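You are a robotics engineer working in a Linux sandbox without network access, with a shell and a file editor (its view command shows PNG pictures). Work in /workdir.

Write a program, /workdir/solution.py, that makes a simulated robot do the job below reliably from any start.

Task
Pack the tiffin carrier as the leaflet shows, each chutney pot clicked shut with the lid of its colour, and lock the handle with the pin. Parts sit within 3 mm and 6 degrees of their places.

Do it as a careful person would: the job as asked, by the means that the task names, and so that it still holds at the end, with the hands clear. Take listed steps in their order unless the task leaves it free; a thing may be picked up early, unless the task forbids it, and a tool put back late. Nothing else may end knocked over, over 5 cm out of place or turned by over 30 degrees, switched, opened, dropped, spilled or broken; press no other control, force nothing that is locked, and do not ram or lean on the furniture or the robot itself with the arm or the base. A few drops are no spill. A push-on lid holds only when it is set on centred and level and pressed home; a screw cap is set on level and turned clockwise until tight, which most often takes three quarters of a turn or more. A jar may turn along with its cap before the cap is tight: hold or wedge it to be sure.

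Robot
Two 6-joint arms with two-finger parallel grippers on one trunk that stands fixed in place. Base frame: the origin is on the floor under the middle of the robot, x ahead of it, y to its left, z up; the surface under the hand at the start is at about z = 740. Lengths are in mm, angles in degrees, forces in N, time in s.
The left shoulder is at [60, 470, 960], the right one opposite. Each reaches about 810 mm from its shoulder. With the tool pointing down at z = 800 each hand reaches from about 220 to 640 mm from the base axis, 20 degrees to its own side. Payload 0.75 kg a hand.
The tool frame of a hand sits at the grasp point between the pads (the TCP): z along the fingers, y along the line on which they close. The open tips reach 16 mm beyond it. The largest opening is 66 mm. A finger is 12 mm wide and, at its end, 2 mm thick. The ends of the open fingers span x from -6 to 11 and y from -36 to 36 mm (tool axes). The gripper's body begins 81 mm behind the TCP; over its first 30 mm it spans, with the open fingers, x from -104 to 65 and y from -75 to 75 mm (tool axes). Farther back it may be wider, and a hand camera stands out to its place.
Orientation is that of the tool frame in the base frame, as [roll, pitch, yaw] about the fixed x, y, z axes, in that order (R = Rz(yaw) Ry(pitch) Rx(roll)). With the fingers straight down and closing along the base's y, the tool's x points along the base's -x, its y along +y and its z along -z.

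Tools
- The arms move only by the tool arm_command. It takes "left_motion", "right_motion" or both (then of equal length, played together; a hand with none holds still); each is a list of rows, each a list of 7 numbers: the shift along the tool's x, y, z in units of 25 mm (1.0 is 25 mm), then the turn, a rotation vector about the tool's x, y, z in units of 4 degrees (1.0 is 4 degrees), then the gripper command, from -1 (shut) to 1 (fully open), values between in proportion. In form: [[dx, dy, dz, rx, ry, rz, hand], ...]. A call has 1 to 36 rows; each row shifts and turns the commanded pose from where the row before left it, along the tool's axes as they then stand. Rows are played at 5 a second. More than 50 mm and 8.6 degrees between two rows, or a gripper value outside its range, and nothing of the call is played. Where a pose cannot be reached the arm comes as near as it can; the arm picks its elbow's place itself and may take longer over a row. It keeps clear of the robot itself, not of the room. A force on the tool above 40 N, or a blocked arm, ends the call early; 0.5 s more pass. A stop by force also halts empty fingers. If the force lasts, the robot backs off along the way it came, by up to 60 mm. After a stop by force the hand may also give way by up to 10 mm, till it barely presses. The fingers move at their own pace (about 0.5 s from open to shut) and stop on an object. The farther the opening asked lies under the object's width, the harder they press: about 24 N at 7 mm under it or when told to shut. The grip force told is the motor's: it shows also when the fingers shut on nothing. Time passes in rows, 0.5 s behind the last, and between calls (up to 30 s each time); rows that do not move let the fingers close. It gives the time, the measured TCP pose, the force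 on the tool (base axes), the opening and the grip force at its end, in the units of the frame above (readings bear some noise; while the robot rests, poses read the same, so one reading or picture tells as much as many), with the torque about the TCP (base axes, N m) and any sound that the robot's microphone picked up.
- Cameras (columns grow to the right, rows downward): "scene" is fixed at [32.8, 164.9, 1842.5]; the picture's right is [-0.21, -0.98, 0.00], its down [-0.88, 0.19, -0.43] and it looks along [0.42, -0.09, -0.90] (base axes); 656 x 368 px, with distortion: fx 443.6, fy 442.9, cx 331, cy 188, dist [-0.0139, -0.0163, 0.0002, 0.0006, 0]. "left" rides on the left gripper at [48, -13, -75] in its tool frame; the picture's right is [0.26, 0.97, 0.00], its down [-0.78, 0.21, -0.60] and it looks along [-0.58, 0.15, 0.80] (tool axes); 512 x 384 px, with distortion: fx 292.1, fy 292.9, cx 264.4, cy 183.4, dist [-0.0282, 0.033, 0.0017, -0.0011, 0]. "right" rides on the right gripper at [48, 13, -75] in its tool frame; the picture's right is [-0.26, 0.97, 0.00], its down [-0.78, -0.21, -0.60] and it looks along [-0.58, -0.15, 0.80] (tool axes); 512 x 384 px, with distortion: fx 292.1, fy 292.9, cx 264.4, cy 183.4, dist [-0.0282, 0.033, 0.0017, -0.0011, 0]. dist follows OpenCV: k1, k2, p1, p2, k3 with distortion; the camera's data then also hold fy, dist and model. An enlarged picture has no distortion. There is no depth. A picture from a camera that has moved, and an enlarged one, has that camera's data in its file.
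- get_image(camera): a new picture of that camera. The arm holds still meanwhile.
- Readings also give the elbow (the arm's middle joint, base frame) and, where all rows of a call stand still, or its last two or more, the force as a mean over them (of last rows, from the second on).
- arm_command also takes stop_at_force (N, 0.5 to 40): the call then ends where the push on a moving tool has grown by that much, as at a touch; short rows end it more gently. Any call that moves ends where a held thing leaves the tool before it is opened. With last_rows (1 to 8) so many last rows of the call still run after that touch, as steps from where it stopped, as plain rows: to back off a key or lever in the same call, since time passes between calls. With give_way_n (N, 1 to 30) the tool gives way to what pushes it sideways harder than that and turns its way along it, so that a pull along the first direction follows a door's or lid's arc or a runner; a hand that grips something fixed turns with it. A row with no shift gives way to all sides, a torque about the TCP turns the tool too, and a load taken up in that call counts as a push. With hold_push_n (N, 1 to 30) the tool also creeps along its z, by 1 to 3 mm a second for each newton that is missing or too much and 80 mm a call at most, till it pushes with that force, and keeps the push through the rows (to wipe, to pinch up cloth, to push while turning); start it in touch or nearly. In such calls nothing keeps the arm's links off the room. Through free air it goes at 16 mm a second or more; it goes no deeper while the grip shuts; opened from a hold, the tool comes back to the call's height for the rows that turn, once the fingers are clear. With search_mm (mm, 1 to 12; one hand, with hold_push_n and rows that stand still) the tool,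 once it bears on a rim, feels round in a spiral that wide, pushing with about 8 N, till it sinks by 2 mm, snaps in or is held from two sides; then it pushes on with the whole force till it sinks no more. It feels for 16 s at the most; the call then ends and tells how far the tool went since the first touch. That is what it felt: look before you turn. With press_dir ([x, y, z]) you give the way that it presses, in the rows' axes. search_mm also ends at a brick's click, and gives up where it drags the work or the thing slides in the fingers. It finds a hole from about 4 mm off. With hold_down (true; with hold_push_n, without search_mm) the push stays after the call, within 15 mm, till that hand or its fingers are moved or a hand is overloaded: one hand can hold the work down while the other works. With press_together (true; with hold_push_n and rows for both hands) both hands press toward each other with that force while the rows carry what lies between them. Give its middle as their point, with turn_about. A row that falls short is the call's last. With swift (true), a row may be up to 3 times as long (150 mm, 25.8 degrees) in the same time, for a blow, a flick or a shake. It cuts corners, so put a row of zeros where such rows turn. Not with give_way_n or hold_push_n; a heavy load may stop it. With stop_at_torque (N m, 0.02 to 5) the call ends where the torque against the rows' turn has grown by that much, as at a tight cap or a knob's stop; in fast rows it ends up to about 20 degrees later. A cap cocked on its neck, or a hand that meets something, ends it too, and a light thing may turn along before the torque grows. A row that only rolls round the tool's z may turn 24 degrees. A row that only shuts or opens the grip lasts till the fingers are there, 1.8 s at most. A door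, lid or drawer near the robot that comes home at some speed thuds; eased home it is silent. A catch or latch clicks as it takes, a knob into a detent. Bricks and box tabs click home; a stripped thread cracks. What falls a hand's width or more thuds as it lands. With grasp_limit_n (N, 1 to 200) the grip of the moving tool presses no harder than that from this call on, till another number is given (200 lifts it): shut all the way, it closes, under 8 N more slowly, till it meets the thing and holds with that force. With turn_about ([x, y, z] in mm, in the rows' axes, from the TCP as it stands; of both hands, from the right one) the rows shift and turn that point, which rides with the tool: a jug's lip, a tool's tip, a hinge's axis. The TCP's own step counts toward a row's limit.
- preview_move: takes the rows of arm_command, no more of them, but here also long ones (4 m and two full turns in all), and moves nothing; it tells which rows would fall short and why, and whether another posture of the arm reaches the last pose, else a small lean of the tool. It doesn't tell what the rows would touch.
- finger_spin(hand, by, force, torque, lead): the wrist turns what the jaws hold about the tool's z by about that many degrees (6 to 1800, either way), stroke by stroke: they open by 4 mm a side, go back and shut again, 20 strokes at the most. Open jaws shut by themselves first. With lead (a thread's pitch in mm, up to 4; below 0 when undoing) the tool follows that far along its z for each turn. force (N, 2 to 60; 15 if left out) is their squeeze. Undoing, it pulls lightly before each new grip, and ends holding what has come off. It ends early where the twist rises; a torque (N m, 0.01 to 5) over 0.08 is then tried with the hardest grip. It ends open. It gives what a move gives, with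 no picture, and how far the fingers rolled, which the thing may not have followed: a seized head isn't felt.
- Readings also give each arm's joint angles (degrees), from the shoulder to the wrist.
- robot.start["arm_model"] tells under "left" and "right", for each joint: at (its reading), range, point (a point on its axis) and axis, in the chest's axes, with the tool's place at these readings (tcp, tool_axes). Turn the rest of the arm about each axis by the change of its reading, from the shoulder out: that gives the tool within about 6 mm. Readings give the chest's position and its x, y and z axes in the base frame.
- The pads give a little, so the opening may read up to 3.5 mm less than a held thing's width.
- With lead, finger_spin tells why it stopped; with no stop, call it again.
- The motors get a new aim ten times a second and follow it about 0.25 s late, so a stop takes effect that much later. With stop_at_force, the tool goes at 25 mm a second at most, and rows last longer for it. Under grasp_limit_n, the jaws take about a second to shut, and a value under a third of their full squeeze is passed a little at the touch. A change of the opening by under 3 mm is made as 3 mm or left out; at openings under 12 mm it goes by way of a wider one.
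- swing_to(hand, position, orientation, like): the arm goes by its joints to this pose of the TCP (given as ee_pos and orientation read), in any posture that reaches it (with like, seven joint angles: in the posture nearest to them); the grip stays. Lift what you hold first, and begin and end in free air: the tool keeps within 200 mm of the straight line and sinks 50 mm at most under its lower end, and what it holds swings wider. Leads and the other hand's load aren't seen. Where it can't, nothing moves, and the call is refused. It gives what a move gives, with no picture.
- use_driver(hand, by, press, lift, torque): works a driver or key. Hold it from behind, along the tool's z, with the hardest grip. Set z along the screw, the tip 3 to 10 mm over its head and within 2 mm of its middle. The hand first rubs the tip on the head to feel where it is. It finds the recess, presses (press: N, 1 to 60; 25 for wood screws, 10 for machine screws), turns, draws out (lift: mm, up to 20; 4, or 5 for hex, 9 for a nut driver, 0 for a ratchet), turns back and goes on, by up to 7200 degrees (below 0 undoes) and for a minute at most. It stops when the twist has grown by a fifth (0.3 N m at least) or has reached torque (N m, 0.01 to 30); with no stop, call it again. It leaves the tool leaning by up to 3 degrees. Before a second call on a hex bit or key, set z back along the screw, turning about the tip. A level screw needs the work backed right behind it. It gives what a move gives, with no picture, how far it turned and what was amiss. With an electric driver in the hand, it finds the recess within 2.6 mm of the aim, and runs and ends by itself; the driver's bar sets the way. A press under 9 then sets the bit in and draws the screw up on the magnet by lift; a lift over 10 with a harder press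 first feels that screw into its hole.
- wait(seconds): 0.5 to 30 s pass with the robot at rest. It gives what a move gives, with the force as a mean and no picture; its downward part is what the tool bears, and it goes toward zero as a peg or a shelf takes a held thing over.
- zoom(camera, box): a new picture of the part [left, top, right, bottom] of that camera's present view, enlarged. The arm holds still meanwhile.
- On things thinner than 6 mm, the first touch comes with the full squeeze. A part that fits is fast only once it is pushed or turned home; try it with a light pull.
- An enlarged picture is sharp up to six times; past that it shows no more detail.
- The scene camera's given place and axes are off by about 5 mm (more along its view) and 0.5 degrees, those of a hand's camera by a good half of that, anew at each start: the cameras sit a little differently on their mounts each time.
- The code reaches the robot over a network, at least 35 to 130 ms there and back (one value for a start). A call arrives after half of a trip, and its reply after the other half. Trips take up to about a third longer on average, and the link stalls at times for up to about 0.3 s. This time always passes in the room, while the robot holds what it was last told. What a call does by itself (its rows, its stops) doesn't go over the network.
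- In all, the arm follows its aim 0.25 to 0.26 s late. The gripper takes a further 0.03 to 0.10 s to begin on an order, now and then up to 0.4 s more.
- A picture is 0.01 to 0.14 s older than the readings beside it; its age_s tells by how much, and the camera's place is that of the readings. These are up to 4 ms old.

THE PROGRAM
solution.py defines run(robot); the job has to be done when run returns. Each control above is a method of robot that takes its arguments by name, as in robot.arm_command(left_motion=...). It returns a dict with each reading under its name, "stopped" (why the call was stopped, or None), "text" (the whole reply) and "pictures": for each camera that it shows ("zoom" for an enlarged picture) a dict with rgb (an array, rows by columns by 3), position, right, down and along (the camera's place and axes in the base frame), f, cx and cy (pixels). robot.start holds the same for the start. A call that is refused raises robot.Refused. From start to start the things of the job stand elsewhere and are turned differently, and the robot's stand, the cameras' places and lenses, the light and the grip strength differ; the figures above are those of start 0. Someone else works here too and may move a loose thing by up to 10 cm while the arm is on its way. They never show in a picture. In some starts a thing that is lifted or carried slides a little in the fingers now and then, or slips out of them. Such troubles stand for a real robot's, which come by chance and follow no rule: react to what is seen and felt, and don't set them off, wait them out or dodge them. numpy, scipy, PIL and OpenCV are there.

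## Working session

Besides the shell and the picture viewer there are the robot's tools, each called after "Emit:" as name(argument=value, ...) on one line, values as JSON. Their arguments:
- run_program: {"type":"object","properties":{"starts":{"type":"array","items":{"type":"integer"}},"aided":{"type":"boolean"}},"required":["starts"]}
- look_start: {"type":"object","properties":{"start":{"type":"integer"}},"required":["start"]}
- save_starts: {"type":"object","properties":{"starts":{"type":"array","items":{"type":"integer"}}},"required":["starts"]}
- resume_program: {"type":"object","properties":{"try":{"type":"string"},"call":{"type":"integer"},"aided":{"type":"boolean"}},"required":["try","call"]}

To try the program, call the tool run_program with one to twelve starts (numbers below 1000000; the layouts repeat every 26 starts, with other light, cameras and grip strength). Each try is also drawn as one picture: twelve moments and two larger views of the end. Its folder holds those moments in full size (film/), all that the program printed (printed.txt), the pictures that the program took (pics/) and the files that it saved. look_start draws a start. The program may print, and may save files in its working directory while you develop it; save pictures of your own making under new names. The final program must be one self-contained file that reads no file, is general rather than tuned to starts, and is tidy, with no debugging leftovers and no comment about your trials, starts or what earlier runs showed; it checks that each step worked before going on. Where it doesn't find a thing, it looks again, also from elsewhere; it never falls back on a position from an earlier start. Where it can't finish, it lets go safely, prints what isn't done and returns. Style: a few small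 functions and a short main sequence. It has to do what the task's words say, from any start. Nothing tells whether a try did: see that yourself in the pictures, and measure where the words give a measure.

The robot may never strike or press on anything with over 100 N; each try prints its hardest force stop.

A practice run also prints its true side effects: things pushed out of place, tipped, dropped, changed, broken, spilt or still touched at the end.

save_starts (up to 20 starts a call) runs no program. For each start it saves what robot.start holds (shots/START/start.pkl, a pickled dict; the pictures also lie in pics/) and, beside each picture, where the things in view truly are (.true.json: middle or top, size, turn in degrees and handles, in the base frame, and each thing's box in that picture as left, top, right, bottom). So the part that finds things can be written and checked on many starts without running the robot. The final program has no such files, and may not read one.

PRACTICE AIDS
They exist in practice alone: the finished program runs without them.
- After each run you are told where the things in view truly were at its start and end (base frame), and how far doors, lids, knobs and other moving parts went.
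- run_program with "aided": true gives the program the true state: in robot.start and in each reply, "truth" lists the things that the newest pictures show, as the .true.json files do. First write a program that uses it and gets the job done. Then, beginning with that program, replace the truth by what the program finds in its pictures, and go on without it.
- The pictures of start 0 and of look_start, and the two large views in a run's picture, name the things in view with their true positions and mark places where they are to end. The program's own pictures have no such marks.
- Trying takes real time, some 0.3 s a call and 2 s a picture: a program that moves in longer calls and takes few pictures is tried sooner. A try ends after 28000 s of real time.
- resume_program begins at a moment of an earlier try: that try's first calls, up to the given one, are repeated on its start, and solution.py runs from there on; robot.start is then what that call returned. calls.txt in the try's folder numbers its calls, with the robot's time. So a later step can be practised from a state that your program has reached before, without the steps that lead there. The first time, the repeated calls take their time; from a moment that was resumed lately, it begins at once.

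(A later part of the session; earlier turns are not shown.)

```bash
cd /workdir; wc -l src/*.py; cat src/a_geo.py src/b_arm.py
```

```text
  108 src/a_geo.py
  190 src/b_arm.py
  119 src/c_view.py
  147 src/d_shapes.py
  156 src/e_fit.py
  161 src/f_world.py
  297 src/g_plan.py
  237 src/h_look.py
  253 src/i_hand.py
  179 src/j_job.py
 1847 total
"""Packs the tiffin carrier as its leaflet shows and locks the handle with the pin.

Both arms first calibrate themselves on their own pictures. Every part is then found by fitting
its outline, taken with a grip planned for clearance, measured in the hand, set down and checked.
Lengths are in mm; a pose is a 4 x 4 matrix in the base frame.
"""
import copy
import functools
import itertools
import re

import cv2
import numpy as np
from scipy import ndimage
from scipy.optimize import linear_sum_assignment
from scipy.spatial import ConvexHull, cKDTree
from scipy.spatial.transform import Rotation

X, Y, Z = np.eye(3)
TABLE = 740.0


class Trouble(Exception):
    """A step went wrong in a way that another attempt may mend."""


MISHAPS = Trouble, ValueError, cv2.error  # the last two come of a picture that shows too little to compute with


# ---------------------------------------------------------------- geometry

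def unit(v):
    v = np.asarray(v, float)
    return v / (np.linalg.norm(v, axis=-1, keepdims=True) + 1e-12)


def shift(p):
    T = np.eye(4)
    T[:3, 3] = p
    return T


def turn(degrees):
    """The pose that turns by a rotation vector."""
    T = np.eye(4)
    T[:3, :3] = cv2.Rodrigues(np.radians(np.asarray(degrees, float)))[0]
    return T


def frame(p, z, x):
    """The pose at p with this z axis and its x axis as near to x as can be."""
    z = unit(z)
    y = unit(np.cross(z, x))
    T = shift(p)
    T[:3, :3] = np.column_stack([np.cross(y, z), y, z])
    return T


def inv(T):
    return np.linalg.inv(T)


def carry(T, points):
    return np.asarray(points, float) @ T[:3, :3].T + T[:3, 3]


def twist(T):
    """The rotation vector of a pose, in degrees."""
    return np.degrees(cv2.Rodrigues(np.ascontiguousarray(T[:3, :3]))[0].ravel())


def yaw_of(T):
    return np.degrees(np.arctan2(T[1, 0], T[0, 0]))


def upright(p, yaw=0.0):
    return shift(p) @ turn(Z * yaw)


def spun(T, degrees):
    """The pose turned about its own origin, by a rotation vector in the base's axes."""
    return shift(T[:3, 3]) @ turn(degrees) @ shift(-T[:3, 3]) @ T


def blend(A, B, k):
    T = A @ turn(k * twist(inv(A) @ B))
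    T[:3, 3] = A[:3, 3] + k * (B[:3, 3] - A[:3, 3])
    return T


def between(A, B, mm, degrees):
    """Poses on the straight way from A to B, B included, in steps no longer than given."""
    n = int(max(np.linalg.norm(B[:3, 3] - A[:3, 3]) / mm, np.linalg.norm(twist(inv(A) @ B)) / degrees)) + 1
    return [blend(A, B, k / n) for k in range(1, n + 1)]


def solve(residuals, x, sigma, scales, trust=0.25):
    """Robust Gauss-Newton steps from x, one for each scale, with a prior of this sigma about zero."""
    free = np.flatnonzero(sigma)
    x = np.array(x, float)
    for scale in scales:
        r = residuals(x)
        J = np.array([residuals(x + 1e-3 * step) - r for step in np.diag(sigma)[free]]).T * 1e3
        w = trust / (scale * (1 + (r / scale) ** 2)) ** 2
        H = J.T @ (J * w[:, None]) + np.eye(len(free))
        x[free] -= sigma[free] * np.linalg.solve(H, J.T @ (w * r) + x[free] / sigma[free])
    return x


# ---------------------------------------------------------------- arms

UPPER_ARM, FOREARM, HAND = np.array([59.55, 0.0, 300.0]), 300.0, 199.7
JOINT_LOW = np.array([-120.0, -80.0, 24.0, -125.0, 11.0, -168.0])
JOINT_HIGH = np.array([120.0, 68.5, 168.0, 125.0, 121.0, 168.0])
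SPARE = np.array([1, 0.2, 1, 1, 1, 1])
DITHER = np.array([0.5, 1.2, -0.7, 0.7, 0.7, 0.7])
FADING = np.vstack([np.linspace([1.4] * 6, [0.4, 0.4, 0.1, 0.4, 0.4, 1], 14), np.linspace(1.0, 0.5, 5)[:, None] * np.eye(6)[5]])
FRICTION = np.array([0.1, 0.85, 0.35, 0.2, 0.3, 0.2])
STIFFNESS = np.array([1.2, 4.3, 3.5, 0.45, 1.0, 0.1])
FLEX = 0.2
WIDEST = 66.0
PICTURE, FOCAL = np.array([512, 384]), 292.0


def forward(q):
    """The tool's pose relative to the shoulder at these joint angles."""
    return (turn(Z * q[0]) @ turn(Y * q[1]) @ shift(UPPER_ARM) @ turn(Y * q[2]) @ shift(Z * FOREARM)
            @ turn(Z * q[3]) @ turn(Y * q[4]) @ turn(Z * q[5]) @ shift(Z * HAND))


def inverse(T):
    """The elbow-up joint angles for a tool pose relative to the shoulder; NaN where out of reach."""
    w = T[:3, 3] - HAND * T[:3, 2]
    upper, crank = np.linalg.norm(UPPER_ARM), np.arctan2(UPPER_ARM[0], UPPER_ARM[2])
    cos = (w @ w - upper ** 2 - FOREARM ** 2) / (2 * upper * FOREARM)
    if abs(cos) > 1:
        return np.full(6, np.nan)
    bend = np.arccos(cos)
    lift = np.arctan2(np.hypot(w[0], w[1]), w[2]) - np.arctan2(FOREARM * np.sin(bend), upper + FOREARM * cos)
    q = np.degrees([np.arctan2(w[1], w[0]), lift - crank, bend + crank])
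    M = (turn(Z * q[0]) @ turn(Y * (q[1] + q[2]))).T @ T
    wrist = [np.arctan2(M[1, 2], M[0, 2]), np.arccos(np.clip(M[2, 2], -1, 1)), np.arctan2(M[2, 1], -M[2, 0])]
    return np.r_[q, np.degrees(wrist)]


def sag(q):
    """By how much gravity bends each soft joint beyond its command; FLEX times that more goes unread."""
    upper, fore = np.sin(np.radians([q[1] + 11, q[1] + q[2]]))
    return np.array([0.0, 0.7 * upper + 0.7 * fore, 0.45 * fore, 0.0, 0.0, 0.0])


class Arm:
    """One arm with its calibration (joint offsets, camera mount, shoulder pose, focal length) and its camera's tint."""

    SIGMA = np.array([1, .7, .7, 2.5, 2.5, 2.5, .4, .4, .4, 3, 3, 4, .5, .5, 4, 4, 3, .003])

    def __init__(self, robot, name):
        self.robot, self.name = robot, name
        self.side = 1.0 if name == "left" else -1.0
        self.shoulder = np.array([60.0, 470.0 * self.side, 960.0])
        self.mount = frame([48, -13 * self.side, -75], [-0.58, 0.155 * self.side, 0.80], [0.259 * self.side, 0.966, 0])
        self.calibration, self.tint, self.snapped = np.zeros(len(self.SIGMA)), np.ones(3, np.float32), False
        self.read(robot.start)
        self.wish, self.command, self.bias = self.q.copy(), self.q - sag(self.q), np.zeros(6)
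        self.jaws, self.way, self.load, self.plan, self.hold = WIDEST, [], None, None, None

    def read(self, reply):
        T = shift(reply[self.name + "_ee_pos"] - self.shoulder)
        T[:3, :3] = Rotation.from_euler("xyz", reply[self.name + "_orientation"], degrees=True).as_matrix()
        self.q, self.opening, self.reply = inverse(T), reply[self.name + "_opening"], reply
        self.snapped |= bool(re.search("heard.*(snap|click)", reply["text"]))

    def base(self):
        return shift(self.shoulder + self.calibration[14:17]) @ turn([*self.calibration[12:14], 0])

    def tool(self, q=None):
        """Where the tool truly is at these joint readings, by default the present ones."""
        q = self.q if q is None else q
        return self.base() @ forward(q + self.calibration[:6] + FLEX * sag(q))

    def lens(self):
        """The camera's pose in the tool's frame."""
        return shift(self.calibration[9:12]) @ self.mount @ turn(self.calibration[6:9])

    def joints(self, T, spare=0.0):
        """The joint readings at which the tool is truly at T, or None if it cannot get there."""
        q = inverse(inv(self.base()) @ T) - self.calibration[:6]
        q -= FLEX * sag(q)
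        return q if np.all((q > JOINT_LOW + spare * SPARE) & (q < JOINT_HIGH - spare * SPARE)) else None

    def toward(self, T):
        """The joint readings for T, or, where that is just out of reach, for T leaning a little outward."""
        axis = unit(np.cross(T[:3, 2], T[:3, 3] - self.shoulder))
        for degrees in np.arange(0, 5, 0.25):
            if (q := self.joints(spun(T, degrees * axis), -1.0)) is not None:
                return q
        raise Trouble(f"the {self.name} arm cannot reach")

    def pressing(self, q, newtons):
        """The joint readings to aim at, so that a tool that is held up at q presses straight down."""
        levers = np.array([(forward(q + step) - forward(q))[2, 3] for step in np.eye(6)]) / np.radians(1000)
        return q - newtons * levers / STIFFNESS

    def mirrored(self, q):
        return np.array(q, float) * [self.side, 1, 1, self.side, 1, self.side]

    def send(self, commands, **options):
        """Plays these joint commands as rows; a call that ends early raises Trouble."""
        for start in range(0, len(commands), 36):
            part = list(np.minimum(commands[start:start + 36], JOINT_HIGH + 6 * SPARE))
            poses = [forward(q) for q in [self.command] + part]
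            steps = [inv(A) @ B for A, B in zip(poses, poses[1:])]
            rows = [[*map(float, S[:3, 3] / 25), *map(float, twist(S) / 4), 2 * self.jaws / WIDEST - 1] for S in steps]
            try:
                self.read(self.robot.arm_command(**{self.name + "_motion": rows}, **options))
                self.command, why = part[-1], self.reply["stopped"]
            except self.robot.Refused as refusal:
                why = refusal
            if why is not None:
                self.command, self.wish = self.q - sag(self.q), self.q.copy()
                self.resync()
                raise Trouble(f"the {self.name} arm stopped: {why}")

    def resync(self):
        """Sets the robot's commanded pose anew, so that it and the one kept here agree."""
        T = forward(self.command)
        like = np.insert(self.mirrored(self.command) * [-1, 1, 1, -1, 1, -1], 2, 0.0)
        try:
            self.read(self.robot.swing_to(
                hand=self.name, position=(T[:3, 3] + self.shoulder).tolist(), like=like.tolist(),
                orientation=Rotation.from_matrix(T[:3, :3]).as_euler("xyz", degrees=True).tolist()))
        except self.robot.Refused:
            pass

    def follow(self, path, dither=0.0):
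        """Passes through these joint readings, a row each. Dither frees the joints from their friction."""
        shakes = DITHER * dither * (-1.0) ** np.arange(len(path))[:, None]
        pushes = FRICTION * np.clip(np.diff([self.wish, *path], axis=0) / 0.1, -1, 1) * (0.4 if np.any(dither) else 1.0)
        extras = [*(pushes + shakes), 0 if np.any(dither) else pushes[-1], 0]
        self.wish = path[-1]
        self.send([q - sag(q) + self.bias + extra for q, extra in zip([*path, path[-1], path[-1]], extras)])

    def travel(self, *stops, mm=32.0):
        """Moves by the joints through these readings, gently at both ends."""
        fine = np.vstack([np.linspace(a, b, int(abs(a - b).max() / 3) + 2) for a, b in zip([self.wish, *stops], stops)])
        steps = [inv(forward(a)) @ forward(b) for a, b in zip(fine, fine[1:])]
        run = np.r_[0, np.cumsum([max(np.linalg.norm(S[:3, 3]) / mm, np.linalg.norm(twist(S)) / 6.5) for S in steps])]
        n = int(run[-1]) + 3
        at = np.cumsum(np.minimum(np.minimum(np.arange(1, n + 1), np.arange(n, 0, -1)), 2.5))
        self.follow(list(np.column_stack([np.interp(at / at[-1] * run[-1], run, angles) for angles in fine.T])))

    def line(self, *stops, mm=10.0, dither=1.0):
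        """Moves the tool straight through these poses; with dither it ends by letting that die away."""
        path = [self.toward(P) for A, B in zip([self.tool(self.wish), *stops], stops) for P in between(A, B, mm, 3.0)]
        if abs(np.diff([self.wish] + path, axis=0)).max() > 30:
            raise Trouble(f"the {self.name} arm cannot go straight there")
        fading = FADING if dither else FADING[:0]
        self.follow(path + [path[-1]] * len(fading), dither * np.vstack([np.ones((len(path), 6)), fading]))

    def miss(self, point=0 * Z):
        """From where this point of the tool is to where it should be."""
        return carry(self.tool(self.wish), point) - carry(self.tool(), point)

    def settle(self, T, within=0.7, height=2.5, point=0 * Z):
        """Brings the tool to T in free air, its point this near across and in height, and learns the joints' bias."""
        least = np.inf
        for attempt in range(8):
            self.line(T)
            least = min(least, np.linalg.norm(self.miss()))
            if np.linalg.norm(self.miss(point) / [within, within, height]) < 1 + 0.1 * attempt:
                return
            if least > 7 and attempt >= 2:
                self.bias = np.zeros(6)
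                raise Trouble(f"something is in the {self.name} hand's way")
            self.bias = np.clip(self.bias + np.clip(self.wish - self.q, -0.6, 0.6) / (2 + attempt / 2), -1, 1)

    def press(self, newtons):
        """Pushes straight down on what the tool touches, and eases off again."""
        shares = (0.1, 0.2, 0.4, 0.6, 0.8, 0.9, 1, 1, 1, 0.6, 0.3, 0)
        self.send([self.pressing(self.q, k * newtons) - sag(self.q) + self.bias for k in shares])
        self.wish = self.q.copy()

    def holding(self):
        return self.load is not None and self.opening > 0.5 * self.plan.grip.width

    def set_jaws(self, opening, force=200.0):
        self.jaws = float(np.clip(opening, 0, WIDEST))
        self.send([self.command] * 2, grasp_limit_n=force)

    def look(self, point=None, radius=0.0):
        """The camera's view; given a point, an enlarged view of what lies within this radius of it."""
        centre = half = PICTURE / 2
        if point is not None:
            *across, depth = carry(inv(self.tool() @ self.lens()), point)
            half = half * np.clip(FOCAL * radius / depth / half[1], 0.25, 1)
            centre = np.clip(centre + FOCAL * np.array(across) / depth, half, PICTURE - half)
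        reply = self.robot.zoom(camera=self.name, box=[int(round(edge)) for edge in (*(centre - half), *(centre + half))])
        return View(self, reply["pictures"]["zoom"])
```

```bash
cd /workdir; cat src/j_job.py
```

```text
# ---------------------------------------------------------------- the job

def leaflet(world):
    """The leaflet's steps in their order: which kind of part goes where."""
    carrier, ribbed, wells, quartered = world.things[:4]
    yield TINS[0], Target(shift(Z * SEAT), carrier)
    for y in (LANE, -LANE, 0):
        yield ROLL, Target(shift([0, y, TIN_FLOOR + ROLL.rest]), ribbed, carrier)
    yield TINS[1], Target(shift(Z * PITCH), ribbed, carrier)
    for colour, x in (("green", -WELL), ("green", WELL), ("red", 0)):
        yield POTS[colour], Target(shift([x, 0, TIN_FLOOR]), wells)
    for colour in ("green", "red"):
        for pot in world.of(POTS[colour]):
            yield CAPS[colour], Target(shift(Z * CAP_HEIGHT), pot)
    yield TINS[2], Target(shift(Z * PITCH), wells, carrier)
    for x, y in itertools.product((-QUARTER, QUARTER), repeat=2):
        yield LADDOO, Target(shift([x, y, TIN_FLOOR + LADDOO.rest]), quartered, carrier)
    yield LID, Target(shift(Z * PITCH), quartered, carrier)
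    yield HANDLE, Target(shift(Z * HANDLE_HEIGHT), carrier)
    yield PIN, Target(shift(Z * HOLE_HEIGHT), carrier)


def misfit(thing, target, across=None, turned=4.5):
    """How far a thing is from its place: 1 is as far as is let pass."""
    shape, worst = thing.shape, 0.0
    across = across or (np.array([2.6, 4.0]) if shape is PIN else 2.4 if shape.small or shape is HANDLE else 1.9)
    tilted = np.inf if shape in (ROLL, LADDOO, PIN) else 1.5 if shape in (LID, *TINS) else 4.5
    for off in (inv(pose) @ thing.pose for pose in target.poses()):
        tilt, yaw = np.degrees(np.arccos(np.clip([off[2, 2], abs(off[0, 0])], -1, 1)))
        worst = max(worst, np.hypot(*off[:2, 3] / across), off[2, 3] / 3.5, tilt / tilted, yaw / turned * bool(shape.period))
    return worst


def seated(world, thing, target):
    """Whether a part is in its place, a pot's lid with a click; each correction widens what is let pass."""
    if thing.shape in CAPS.values():
        return world.packer.snapped and misfit(thing, target) < 2
    return misfit(thing, target) < 1 + 0.12 * thing.corrections


def inspect(world, arm, thing, target):
    """Measures how a part sits in the carrier; raises Trouble if it is not about in its place."""
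    shape, carrier = thing.shape, world.carrier
    view = look_at(world, arm, carry(target.pose(), shape.middle), 240)
    if thing is not world.top():
        sight_stack(world, view, 3.0)
    views, look, yaw = [into_tin(world, view) if shape.small else view], against_steel(shape), 3 * bool(shape.period)
    fitted = lambda T: fit(views, look, T, [4, 4, 3, 3, 3, yaw], reach=7.0)
    pose, share = fitted(target.pose())
    if shape is PIN and share < 0.58:
        askew = [upright(-POST * X, swing) @ shift((POST - out) * X) for out in range(0, 61, 12) for swing in range(-8, 9, 4)]
        pose, share = max((fitted(target.pose() @ T) for T in askew), key=lambda pair: pair[1])
    if not convincing(shape, share):
        raise Trouble(f"the {thing.name} is not to be seen in its place")
    if pose[2, 2] > np.cos(np.radians(1.5 if shape is LID else 8 if shape in TINS else 4)):
        pose = fit(views, look, upright(pose[:3, 3], yaw_of(pose)), [3, 3, 2, 0, 0, yaw], reach=4.0)[0]
    thing.pose = pose
    if thing is world.top() and abs((pose - target.pose())[2, 3]) < 8:
        thing.pose = upright([*pose[:2, 3], target.pose()[2, 3]], yaw_of(pose))
        offset, tilt = sight_seat(world, arm, thing)
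        if offset is not None:
            world.move_stack(carrier, shift((pose - carrier.pose)[:3, 3] * [1, 1, 0] - offset) @ carrier.pose)
        sight_posts(world, view, POSTS, [0.2, 0.2, 0, 0, 0, 0.7], [turn(Z * degrees) for degrees in range(-4, 5, 2)])
        thing.pose = pose if shape is LID else pose @ turn(tilt)


def move(world, thing, target):
    """Makes the next move of a thing: into its place, or to a spot where it can be taken better. Gives the arm."""
    thing.corrections += inside(world, thing.pose)
    shape, goal = thing.shape, target.pose()
    slight = misfit(thing, target, 9, 2 if shape is PIN else 10) < 1 and shape not in (*POTS.values(), *CAPS.values())
    if slight and shape is ROLL:
        coax(world, world.packer, thing, target)
        return world.packer
    if slight:
        thing.pose = shift((thing.pose - goal)[:3, 3] * [1, 1, 0]) @ goal
    plan = best_plan(world, thing, goal, "slide") if slight else plan_for(world, thing, goal)
    if plan.grip is None:
        raise Trouble(f"no grip reaches the {thing.name}")
    arm = plan.arm
    park(world, world.helper if arm is world.packer else world.packer)
    if shape is PIN:
        sight_closed(world, arm)
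    if slight:
        slide(world, plan, thing, target)
        return arm
    take(world, plan, thing)
    if plan.target is goal:
        (insert_pin if shape is PIN else put)(world, arm, target)
        thing.pose = target.pose()
    else:
        lay_down(world, arm, plan.target)
        thing.pose = upright([*thing.pose[:2, 3], TABLE + shape.rest], yaw_of(thing.pose))
        arm.set_jaws(WIDEST)
        sight(arm.look(), thing)
    return arm


def finish(world, arm, thing, target):
    """Checks a part that lies in the carrier, and clicks it shut if it is a pot's lid."""
    inspect(world, arm, thing, target)
    if thing.shape in CAPS.values() and not arm.snapped and misfit(thing, target) < 2:
        click_shut(world, arm, thing)
        inspect(world, arm, thing, target)
    if seated(world, thing, target):
        thing.pose, thing.packed = upright([*thing.pose[:2, 3], target.pose()[2, 3]], yaw_of(thing.pose)), True


def empty_hand(world, arm):
    """Draws the hand out, and lays what it holds back where it came from, or else where that is easiest."""
    for attempt in range(5):
        try:
            if arm.load and not arm.holding():
                arm.load.pose, arm.load = arm.tool() @ arm.hold, None
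            withdraw(arm)
            if arm.load:
                arm.hold = inv(arm.plan.grip.pose) if attempt else arm.hold
                spots = [*free_spots(world, arm.load, arm, attempt), arm.plan.source] if attempt > 1 else [arm.load.home]
                spot = min(spots, key=lambda pose: Plan(world, arm, arm.load, pose, pose, [arm.plan.grip]).risk)
                lay_down(world, arm, spot, look=not attempt)
            return
        except MISHAPS as why:
            print(why)


def next_part(world, shape):
    """The loose part of this kind to go on with: one that is in the carrier, else the easiest to get."""
    return min((thing for thing in world.of(shape) if not thing.packed), key=lambda thing: (
        np.inf if thing.pose is None else -1 if inside(world, thing.pose)
        else 300 * thing.troubles + np.linalg.norm(thing.pose[:3, 3] - world.packer.shoulder)))


def pack(world, shape, target):
    """Brings one part of this kind into its place; after trouble it looks again and tries anew."""
    world.packer.snapped, lost = False, None
    for _ in range(20):
        arm, thing = world.packer, lost or next_part(world, shape)
        try:
            if lost or thing.pose is None:
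                find_again(world, thing)
                if thing.pose is None or shape.small or not inside(world, thing.pose):
                    find_carrier(world)
                lost, thing = None, next_part(world, shape)
            if thing.pose is None:
                raise Trouble(f"the {thing.name} is not in sight")
            if not seated(world, thing, target):
                arm = move(world, thing, target)
            if inside(world, thing.pose):
                park(world, world.helper if arm is world.packer else world.packer)
                finish(world, arm, thing, target)
            if thing.packed:
                return
        except MISHAPS as why:
            print(why)
            lost, thing.troubles = thing, thing.troubles + 1
            for arm in world.arms:
                empty_hand(world, arm)
            if thing.troubles > 7 or any(arm.load for arm in world.arms):
                break
    raise Trouble(f"the {shape.name} could not be packed")


def run(robot):
    world = World(robot)
    try:
        survey(world)
        for shape, target in leaflet(world):
            pack(world, shape, target)
    except MISHAPS as why:
        print(f"Stopped: {why}. Not packed:", ", ".join(thing.name for thing in world.things if not thing.packed))
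    else:
        print("The carrier is packed and its handle is locked.")
    for arm in world.arms:
        try:
            park(world, arm)
        except Trouble as why:
            print(why)
```

```bash
cd /workdir; cat src/i_hand.py src/h_look.py
```

```text
# ---------------------------------------------------------------- taking and setting down

class Target:
    """Where a part is to go: a pose in the frame of the thing that is to bear it, or else on the table.

    A part that has play on its bearer is also kept true to the carrier, and aimed halfway between the two.
    """

    def __init__(self, place, base=None, carrier=None):
        self.place, self.base, self.carrier = place, base, carrier

    def poses(self):
        frames = [upright([*thing.pose[:2, 3], self.base.pose[2, 3]], yaw_of(thing.pose)) for thing in (self.base, self.carrier) if thing]
        return [T @ self.place for T in frames or [np.eye(4)]]

    def pose(self):
        return blend(self.poses()[0], self.poses()[-1], 0.5)


def approach(world, arm, way):
    """Takes the hand to the outer end of a way that it is to go in by."""
    route(world, arm, arm.toward(way[-1]))
    arm.resync()
    arm.settle(way[-1], 3.0, 6.0)
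    arm.way = way


def withdraw(arm):
    """Draws the hand out from wherever it is on its way in."""
    way, arm.way, arm.wish = arm.way, [], arm.q.copy()
    gone = lambda T: np.linalg.norm((T - way[0])[:3, 3])
    rest = [T for T in way if gone(T) > gone(arm.tool()) + 3]
    for stops, mm in ((rest[:1], 4.0), (rest[1:], 10.0)):
        if stops:
            arm.line(*stops, mm=mm, dither=0)


def grasp(world, plan, thing):
    """Closes the hand on the thing as planned, looking at it twice on the way."""
    arm, grip, thing.pose = plan.arm, plan.grip, plan.source
    along = lambda offsets: [shift(offset) @ thing.pose @ grip.pose for offset in offsets]
    offsets, packed = way_in(world, thing.pose, grip, plan.way), inside(world, thing.pose)
    look = lambda: sight_stack(world, arm.look(), 2.0) if packed else sight(arm.look(), thing)
    arm.jaws = WIDEST
    approach(world, arm, along(offsets))
    look()
    arm.jaws = max(grip.width + (4 if packed else 9), 11)
    arm.line(*along(offsets)[-2:0:-1])
    arm.settle(along(offsets)[1], 1.2, 4.0)
    look()
    arm.way = along(offsets)
    arm.line(arm.way[0], mm=5.0)
    for _ in range(3):
        if 1.5 < abs(arm.miss()[2]) < 7:
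            arm.line(shift(Z * arm.miss()[2] / 2) @ arm.way[0])
            arm.wish = arm.toward(arm.way[0])
    if np.linalg.norm(arm.miss()) > 7:
        raise Trouble(f"something is in the way at the {thing.name}")
    arm.set_jaws(0, grip.force)
    thing.home = thing.home if packed and thing.home is not None else thing.pose
    arm.load, arm.plan, arm.hold, arm.way = thing, plan, inv(arm.tool()) @ thing.pose, along(plan.way)


def take(world, plan, thing):
    """Lifts the thing as planned and measures how it sits in the fingers."""
    fresh = thing.shape.small or not inside(world, thing.pose)
    grasp(world, plan, thing)
    withdraw(plan.arm)
    sight_load(plan.arm, plan.arm.look(), fresh)


def slide(world, plan, thing, target):
    """Takes a part that lies a little beside its place, and slides it there without lifting it out."""
    arm = plan.arm
    grasp(world, plan, thing)
    arm.hold[1, 3] = inv(plan.grip.pose)[1, 3]
    try:
        if arm.holding():
            arm.settle(shift((target.pose() - arm.tool() @ arm.hold)[:3, 3] * [1, 1, 0] + Z) @ arm.tool(), 0.5, 3.0)
    finally:
        release(arm)


class Placing:
    """The way by which the load in this hand goes to a target, kept up to date by looking."""

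    def __init__(self, world, arm, target):
        self.world, self.arm, self.target, thing = world, arm, target, arm.load
        self.grip = copy.copy(arm.plan.grip)
        self.grip.pose, self.grip.drop = inv(arm.hold), self.grip.drop if target.base else min(self.grip.drop, 1)
        near = around(world.obstacles(thing), target.pose()[:3, 3], 350)
        _, pose, self.offsets = rate(world, arm, thing, self.grip, target.pose(), near, False, 4.0, -2.0)
        if pose is None:
            raise Trouble(f"the {thing.name} cannot be set down as it is held")
        self.variant = inv(target.pose()) @ pose
        approach(world, arm, [self.tool(offset) for offset in self.offsets])

    def tool(self, offset=0 * Z):
        return shift(offset + Z * self.grip.drop) @ self.target.pose() @ self.variant @ inv(self.arm.hold)

    def align(self):
        """Looks at the load, and at the carrier and the pot where they are to bear it."""
        view, base = self.arm.look(), self.target.base
        sight_load(self.arm, view)
        if base:
            sight_stack(self.world, past_load(view), 1.5)
        if base and base.shape in POTS.values():
            pose, share = fit([into_tin(self.world, past_load(view))], base.shape, base.pose, [0.7, 0.7, 0.3, 0, 0, 0], reach=2.0)
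            base.pose = pose if convincing(base.shape, share) else base.pose
        self.arm.way = [self.tool(offset) for offset in self.offsets]


def lower(arm, T, brink, play, along):
    """Lowers the load from its brink to the tool pose T; where it bears too early, it tries beside that."""
    across = np.cross(Z, along)
    for tries, aside in enumerate((0 * along, 1.5 * along, -1.5 * along, 1.5 * across, -1.5 * across, 3 * along, -3 * along)):
        arm.settle(shift(aside + Z * brink) @ T)
        for height in [brink - 15, 12, 0] if brink > 30 else [brink - 15, 0] if brink > 15 else [0]:
            stops = [shift(aside + Z * height) @ T]
            if not height:
                stops.append(arm.tool(arm.pressing(arm.toward(stops[0]), 2.5)))
            arm.line(*stops, mm=6.0)
            if (arm.tool() - T)[2, 3] > (height + 6 if height else play + 0.4 * tries):
                break
        else:
            return
        brink = brink if height else min(brink, (arm.tool() - T)[2, 3] + 8)
    raise Trouble(f"the {arm.load.name} does not go down into its place")


def release(arm, fall=0.0, play=4.0):
    """Lets go of the load and draws the hand back."""
    arm.set_jaws(max(arm.plan.grip.width + play, 12))
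    arm.load.pose, arm.load = shift(-Z * fall) @ arm.tool() @ arm.hold, None
    arm.way = [shift((arm.tool() - arm.way[0])[:3, 3] * [1, 1, 0]) @ T for T in arm.way]
    withdraw(arm)


def lay_down(world, arm, pose, look=True):
    """Lays the load down at this pose outside the carrier. Fingers that lie flat under it are drawn out level."""
    placing = Placing(world, arm, Target(pose))
    if look:
        placing.align()
    arm.line(*arm.way[-2:0:-1], placing.tool(), mm=5.0)
    ahead = placing.tool()[:3, 2]
    flat = abs(placing.tool()[2, 1]) > 0.6
    back = -45 * unit(ahead * [1, 1, 0]) if flat else -25 * ahead
    arm.way = [placing.tool(offset) for offset in (0 * Z, back, back + 20 * Z)]
    release(arm, placing.grip.drop, 28 if flat else 4)


def put(world, arm, target):
    """Sets the load into the carrier, lets go and draws back."""
    shape, placing = arm.load.shape, Placing(world, arm, target)
    tips = world.carrier.pose[2, 3] + POST_TOP - target.pose()[2, 3]
    brink = tips - 30 if shape in TINS else tips + 7 if shape is HANDLE else 13
    placing.align()
    arm.line(*(placing.tool(offset) for offset in placing.offsets[::-1] if offset[2] > max(brink, 24) + 5),
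             placing.tool(Z * max(brink, 24)))
    placing.align()
    if placing.grip.drop:
        arm.line(placing.tool(Z * 6), mm=5.0)
        arm.settle(placing.tool(), 0.8, 2.5)
    else:
        lower(arm, placing.tool(), brink, 8 if shape in CAPS.values() else 0.6 if shape is LID else 4.5, world.carrier.pose[:3, 0])
    if shape is TINS[0] and np.linalg.norm(pull := nearer(world, arm)) >= 10:
        before = arm.tool()
        arm.line(shift(pull) @ arm.tool(arm.wish), mm=3.0)
        pulled = shift((arm.tool() - before)[:3, 3] * [1, 1, 0])
        world.move_stack(world.carrier, pulled @ world.carrier.pose)
    release(arm, placing.grip.drop)


def fingertips_over(world, arm, thing, height):
    """Brings the closed fingers in over a part of this height; gives the tool pose at which their tips touch it."""
    top, best = shift(Z * height) @ upright(thing.pose[:3, 3], yaw_of(thing.pose)), (2.5, None, None)
    near = around(world.obstacles(thing), top[:3, 3], 250)
    for lean, tilt in itertools.product(range(-30, 46, 10), range(-30, 31, 10)):
        grip = Grip(np.eye(4), 16, lean, 0, 0, tilt)
        tips = carry(grip.pose, box([-4, 8], [0], [16]))
        grip.pose = shift(-tips[tips[:, 2] < tips[:, 2].min() + 0.1].mean(0)) @ grip.pose
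        risk, pose, offsets = rate(world, arm, thing, grip, top, near, False, best[0] - 3 * grip.cost)
        best = best if pose is None else (risk + 3 * grip.cost, pose @ grip.pose, offsets)
    _, T, offsets = best
    if T is None:
        raise Trouble(f"the fingers do not reach the {thing.name}")
    arm.set_jaws(0, 10)
    approach(world, arm, [shift(offset) @ T for offset in offsets])
    arm.line(*arm.way[-2:0:-1])
    return T


def click_shut(world, arm, cap):
    """Presses a lid home on its pot with the closed fingers, as gently as will do."""
    T = fingertips_over(world, arm, cap, 9.5)
    for newtons in (14, 22, 29, 35):
        arm.settle(shift(Z * 12) @ T)
        arm.line(T, mm=4.0)
        arm.press(newtons)
        if arm.snapped:
            return withdraw(arm)
    raise Trouble(f"the {cap.name} does not click shut")


def coax(world, arm, roll, target):
    """Draws a roll that lies a little beside its place over to it, with the fingertips laid lightly on it."""
    pull = (target.pose() - roll.pose)[:3, 3] * [1, 1, 0]
    T, pull = fingertips_over(world, arm, roll, ROLL.rest), pull + 1.5 * unit(pull)
    arm.settle(shift(Z * 7) @ T, 1.0, 1.0)
    arm.line(shift(-Z * 2.5) @ T, mm=2.0)
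    arm.line(shift(pull - Z * 2.5) @ T, mm=0.7)
    arm.line(shift(pull + Z * 8) @ T, mm=2.0)
    withdraw(arm)


def thread_pin(world, arm, target):
    """One try to push the pin through both uprights; tells through how many its tip went.

    Between the uprights the hand gives way sideways, so that the pin does not lever the carrier round.
    """
    sight_tip(world, arm)
    placing = Placing(world, arm, target)
    (ahead, across), aside, tip = target.pose()[:3, :2].T, 0 * Z, carry(arm.hold, TIP.middle)
    arm.settle(placing.tool(-168 * ahead), 1.5, 1.5, tip)
    view = past_load(arm.look(carry(world.carrier.pose, [-POST, 0, HOLE_HEIGHT]), 50))
    sight_posts(world, view, HOLES, [0.7, 1.2, 1, 0, 0, 0.4], [shift(Y * y) for y in range(-4, 5, 2)])
    arm.settle(placing.tool(-163 * ahead + 0.5 * Z), 0.7, 0.7, tip)
    for out, mm in ((144, 1.5), (131, 3), (90, 4), (50, 4), (21, 4), (21, 4), (9, 1.5), (-0.5, 1.5)):
        arm.way = [placing.tool(offset + aside) for offset in placing.offsets]
        arm.line(placing.tool(aside - out * ahead), mm=mm)
        if mm < 4 and arm.miss() @ ahead > (3 if out > 0 else 5):
            return int(out < 100)
        if mm == 4 and abs(arm.miss() @ across) > 0.8:
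            aside = aside - across * (arm.miss() @ across)
    return 2


def insert_pin(world, arm, target):
    """Pushes the pin home. Where its tip bears on an upright, it is drawn out, measured anew and aimed a little aside."""
    asides, misses = [0 * Y, 0 * Y, 2 * Y, -2 * Y, 2 * Z, -2 * Z], [0, 0]
    while max(misses) < len(asides):
        near, far = (asides[count] for count in misses)
        place = target.place @ shift(near + far / 2) @ turn(np.degrees(np.cross(X, far) / (2 * POST)))
        holes = thread_pin(world, arm, Target(place, target.base))
        if holes == 2:
            arm.way = [arm.tool() @ shift(-Z * back) for back in (0, 20, 50)]
            return release(arm)
        misses[holes] += 1
        withdraw(arm)
        sight_closed(world, arm)
    raise Trouble("the pin does not find the holes")


# ---------------------------------------------------------------- looking

def tour(world, arm):
    """Pictures of the table from all round, taken by this arm; each tour goes a little otherwise."""
    views, swerve = [], next(world.swerves) * np.array([1, 0, 0, 0, 0, 2])
    for q in SURVEY:
        arm.travel(arm.mirrored(q + swerve))
        views.append(arm.look())
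    arm.travel(arm.mirrored(PARK))
    balance_colours(arm, views)
    return views


def survey(world):
    """Calibrates the arms, finds the kit and maps the rest."""
    for arm in world.arms:
        arm.resync()
    world.helper.travel(world.helper.mirrored(PARK))
    for _ in range(3):
        views = tour(world, world.packer) + tour(world, world.helper)
        pairs = match_features(views)
        calibrate(world.arms, views, lambda _: epipolar_misses(views, pairs), [24, 16, 12, 8, 6, 4, 3, 2, 1.5, 1, .7, .5, .5])
        identify(world, views)
        if world.carrier.pose is not None:
            refine(world, views, pairs)
            identify(world, views)
            return map_clutter(world, views)
    raise Trouble("the carrier is not in sight")


def park(world, arm):
    if abs(arm.wish - arm.mirrored(PARK)).max() > 1:
        route(world, arm, arm.mirrored(PARK))


def look_at(world, arm, point, distance, slant=Z, radius=np.inf):
    """A view of this point and of what lies within this radius of it."""
    if (q := vantage(world, arm, point, distance, slant)) is None:
        raise Trouble(f"the {arm.name} hand finds no place to look from")
    route(world, arm, q)
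    if not arm.load:
        arm.set_jaws(WIDEST)
    return arm.look(point, radius)


def past_load(view):
    """The view with what the hand holds marked as hiding the rest."""
    arm, past = view.arm, copy.copy(view)
    shape = arm.load.shape.rough
    past.cover(carry(arm.tool(view.q) @ arm.hold, shape.hull if shape is TIN else shape.corners), 2.0)
    return past


def into_tin(world, view):
    """The view of what is inside the uppermost tin."""
    return view.through(carry(world.top().pose, disc(RIM - 3, RIM_HEIGHT)))


def far_apart(A, B, mm, degrees):
    return np.linalg.norm((A - B)[:3, 3]) > mm or np.linalg.norm(twist(inv(A) @ B)) > degrees


def sight(view, thing):
    """Corrects where a loose thing lies by this view; raises Trouble if it is not about where it was."""
    shape, level = thing.shape, upright(thing.pose[:3, 3], yaw_of(thing.pose))
    pose, share = fit([view], shape, thing.pose, np.minimum(shape.freedom, [6, 6, 1.5, 0, 2, 5]), level, reach=6.0)
    if not convincing(shape, share) or far_apart(thing.pose, pose, 9, 10):
        raise Trouble(f"the {thing.name} is not where it was")
    thing.pose = pose


def sight_stack(world, view, doubt):
    """Corrects where the carrier stands, within about this doubt; raises Trouble if the view shows it gone."""
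    top = world.top()
    shape = CLOSED if top.shape is HANDLE else top.shape
    pose, share = fit([view], shape, top.pose, [doubt, doubt, 1, 0, 0, doubt / 2 * bool(shape.period)], reach=2 * doubt + 1)
    if convincing(shape, share):
        world.move_stack(top, pose)
    elif share < 0.2 and len(edge_marks(view, shape, top.pose, 1.0)) > 25 and unit(view.eye - top.pose[:3, 3])[2] > 0.6:
        raise Trouble("the carrier is not where it was")


def sight_posts(world, view, shape, sigma, starts):
    """Corrects where the carrier stands by its uprights, seeking from these poses in its own frame."""
    fits = [fit([view], shape, world.carrier.pose @ start, sigma, reach=2.2) for start in starts]
    moved = lambda T: np.linalg.norm(carry(T - world.carrier.pose, shape.corners), axis=1).mean()
    pose, share = max(fits, key=lambda pair: pair[1] - 0.015 * moved(pair[0]))
    if share > 0.5:
        world.move_stack(world.carrier, pose)


def sight_seat(world, arm, thing):
    """Looks from the side at the uppermost tin or lid. Gives its offset from the carrier's base, and its tilt."""
    carrier, shape = world.carrier.pose, thing.shape
    side, yaw = carrier[:3, 1] * np.sign(carrier[:3, 1] @ (arm.shoulder - carrier[:3, 3])), 2 * bool(shape.period)
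    view = look_at(world, arm, carrier[:3, 3] + Z * 95, 330, Z + 0.8 * side, 130)
    level = thing.pose
    for reach in (6.0, 3.0):
        level = fit([view], KNOB if shape is LID else shape, level, [3, 3, 0.5, 0, 0, yaw], reach=reach)[0]
    tilted = fit([view], shape, level, [3, 3, 2, 3, 3, yaw], reach=3.0)[0]
    beneath = upright([*level[:2, 3], carrier[2, 3]], yaw_of(carrier))
    view.cover(carry(beneath, can(60, 10, (level - beneath)[2, 3] + shape.pieces[0][0][0, 2])), 1.0)
    base, share = fit([view], BASE_ASLANT, beneath, [4, 4, 0.3, 0, 0, 0], reach=7.0)
    return (level - base)[:3, 3] * [1, 1, 0] if share > 0.6 else None, twist(inv(level) @ tilted) * [1, 1, 0]


def sight_closed(world, arm):
    """Corrects from above where the closed carrier stands and how it is turned."""
    view = look_at(world, arm, carry(world.top().pose, CLOSED.middle), 240)
    for doubt in (6.0, 2.0):
        sight_stack(world, past_load(view) if arm.load else view, doubt)


def sight_load(arm, view, fresh=False):
    """Corrects how the load sits in the fingers by this view; raises Trouble if it is gone or far askew.

    Unless the grip is fresh, what was measured before stands till a view clearly shows something else.
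    """
    tool, thing, shape = arm.tool(view.q), arm.load, arm.load.shape
    if not arm.holding():
        raise Trouble(f"the {thing.name} is not in the hand")
    looks = [shape if fresh else shape.plain()]
    if shape in (ROLL, LADDOO):
        squashed = shape.mapped(inv(arm.hold) @ np.diag([1, np.clip(arm.opening / arm.plan.grip.width, 0.7, 1), 1, 1]) @ arm.hold)
        looks = [squashed, squashed.plain()]
    pads, kept = tool @ shift([2, 0, 14]), tool @ arm.hold
    fitted = lambda slid: [fit([view], look, nudge(kept, slid, pads), [2, 1, 2, 3, 6, 2], pads, reach=6.0) for look in looks]
    options = fitted(np.zeros(6)) + [(kept, support([view], look, kept) + (0 if fresh else 0.1)) for look in looks]
    if not convincing(shape, max(share for _, share in options) - 0.2):
        for x, z, pitch in itertools.product((-6, 0, 6), (-12, -6, 0, 6), (-20, -10, 0, 10, 20)):
            options += [(T, share - 0.15) for T, share in fitted(np.array([x, 0, z, 0, pitch, 0])) if convincing(shape, share - 0.15)]
    T, share = max(options, key=lambda pair: pair[1])
    if not convincing(shape, share + 0.12):
        raise Trouble(f"the {thing.name} sits badly in the hand")
    thing.pose, arm.hold = T, inv(tool) @ T


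def sight_tip(world, arm):
    """Measures where the far end of the held pin is, against changing stretches of table, till two findings agree."""
    tips = [carry(arm.hold, TIP.middle)]
    for point in itertools.islice(free_points(world, arm.load, arm), 0, 48, 6):
        if (q := vantage(world, arm, point, 380, X + 0.5 * Z, unit(tips[0] - arm.lens()[:3, 3]))) is None:
            continue
        route(world, arm, q)
        pads, view = arm.tool() @ shift([2, 0, 14]), arm.look()
        swung = [nudge(arm.tool() @ arm.hold, pitch * np.eye(6)[4], pads) for pitch in np.arange(-26, 26, 0.5)]
        steel = likeness(view.sample(view.project(np.array([carry(T, TIP.middle) for T in swung])))[0], "steel")
        ends = np.correlate(steel, np.repeat([-1, 1], 6) / 6)
        T = max(zip(ends, swung[7:]), key=lambda pair: pair[0] + 2 * support([view], PIN, pair[1]))[1]
        T = fit([view], PIN, T, [2, 1, 2, 1, 1, 1], pads, reach=4.0)[0]
        T, share = fit([arm.look(carry(T, TIP.middle), 45)], TIP, T, [0, 0, 0, 0, 0.5, 0.5], pads, reach=2.5)
        if share > 0.35:
            tips.append(carry(inv(arm.tool()) @ T, TIP.middle))
            if np.linalg.norm(tips[:-1] - tips[-1], axis=1).min() < 4:
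                arm.hold = inv(arm.tool()) @ T
                return
    raise Trouble("the pin's tip is not to be seen")


def look_round(world, point):
    """Views of this point from above and from two sides, by the arm that is nearer to it."""
    arm, other = sorted(world.arms, key=lambda arm: np.linalg.norm(arm.shoulder - point))
    park(world, other)
    inward = unit((arm.shoulder - point) * [1, 1, 0])
    return [look_at(world, arm, point, 300, Z + 0.2 * inward + side * np.cross(Z, inward)) for side in (0.35, 0, -0.35)]


def look_all_over(world):
    views = []
    for arm in world.arms:
        park(world, arm)
    for arm in world.arms:
        arm.set_jaws(WIDEST)
        views += tour(world, arm)
    return views


def find_carrier(world):
    """Looks for the carrier where it was, and then all over the table."""
    top = world.top()
    whole = CLOSED if top.shape is HANDLE else top.shape
    shape = BASE if top is world.carrier else whole
    loose = [thing.pose[:3, 3] for thing in world.things if thing.pose is not None and not inside(world, thing.pose)]
    for look in (lambda: look_round(world, carry(top.pose, shape.middle)), lambda: look_all_over(world)):
        views = look()
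        pose, share = fit(views_of(views, shape, top.pose), whole, top.pose, [5, 5, 1, 0, 0, 4 * bool(whole.period)])
        if convincing(shape, share) and not far_apart(top.pose, pose, 4, 3):
            return world.move_stack(top, pose)
        for T in [pose] if convincing(shape, share) else candidates(views, shape, 1, loose, z=top.pose[2, 3]):
            if not shape.period:
                T = upright(T[:3, 3], yaw_of(turn_to_posts(views, upright([*T[:2, 3], TABLE])) @ inv(world.carrier.pose) @ top.pose))
            return world.move_stack(top, min(T, T @ turn(Z * 180), key=lambda P: np.linalg.norm(twist(inv(top.pose) @ P))))
    raise Trouble("the carrier is not in sight")


def against_steel(shape):
    """The shape as it is seen when it lies in the carrier."""
    return shape if shape is LID else shape.plain()


def find_in_carrier(world, thing, views, last):
    """The pose of a thing that lies in or on the carrier, if these views show it there."""
    shape, top = against_steel(thing.shape), world.top()
    views = [into_tin(world, view) for view in views] if shape.small else views
    settled = lambda T: fit(views, shape, T, [3, 3, 4, 6, 6, 6], reach=5.0)
    others = [carry(one.pose, one.shape.middle) for one in world.things[7:] if one.packed and one.pose[2, 3] > top.pose[2, 3]]
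    options = [settled(last)] if last is not None and inside(world, last) else []
    floor = TIN_FLOOR + shape.rest if shape.small else SEAT if top is world.carrier else PITCH
    for height in () if thing.shape in (HANDLE, PIN) else (floor, floor + 12, floor + 24):
        area = top.pose[:2, 3] - 50, top.pose[:2, 3] + 50
        options += [settled(T) for T in candidates(views, shape, 1, others * shape.small, area, top.pose[2, 3] + height)]
    fresh = [(T, share) for T, share in options if convincing(shape, share - 0.1) and T[2, 3] > top.pose[2, 3] + 1
             and all(np.linalg.norm(carry(T, shape.middle) - other) > 10 for other in others)
             and not (shape.small and np.linalg.norm(carry(inv(top.pose) @ T, shape.corners)[:, :2], axis=1).max() > RIM + 2)]
    return max(fresh, key=lambda pair: pair[1])[0] if fresh else None


def find_again(world, thing):
    """Looks for a loose thing about where it was last, in the carrier, and then all over the table."""
    def search(views):
        if thing.shape in FALLEN:
            thing.pose = find_fallen(views, thing.shape)
        else:
            identify(world, views)

    last, thing.pose = thing.pose, None
    if last is not None and not inside(world, last, 110):
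        search(look_round(world, np.r_[last[:2, 3], TABLE]))
    if thing.pose is None:
        views = look_round(world, carry(world.top().pose, TIN.middle))
        thing.pose = find_in_carrier(world, thing, views, last)
        if thing.pose is None:
            search(views)
    if thing.pose is None:
        search(look_all_over(world))
```

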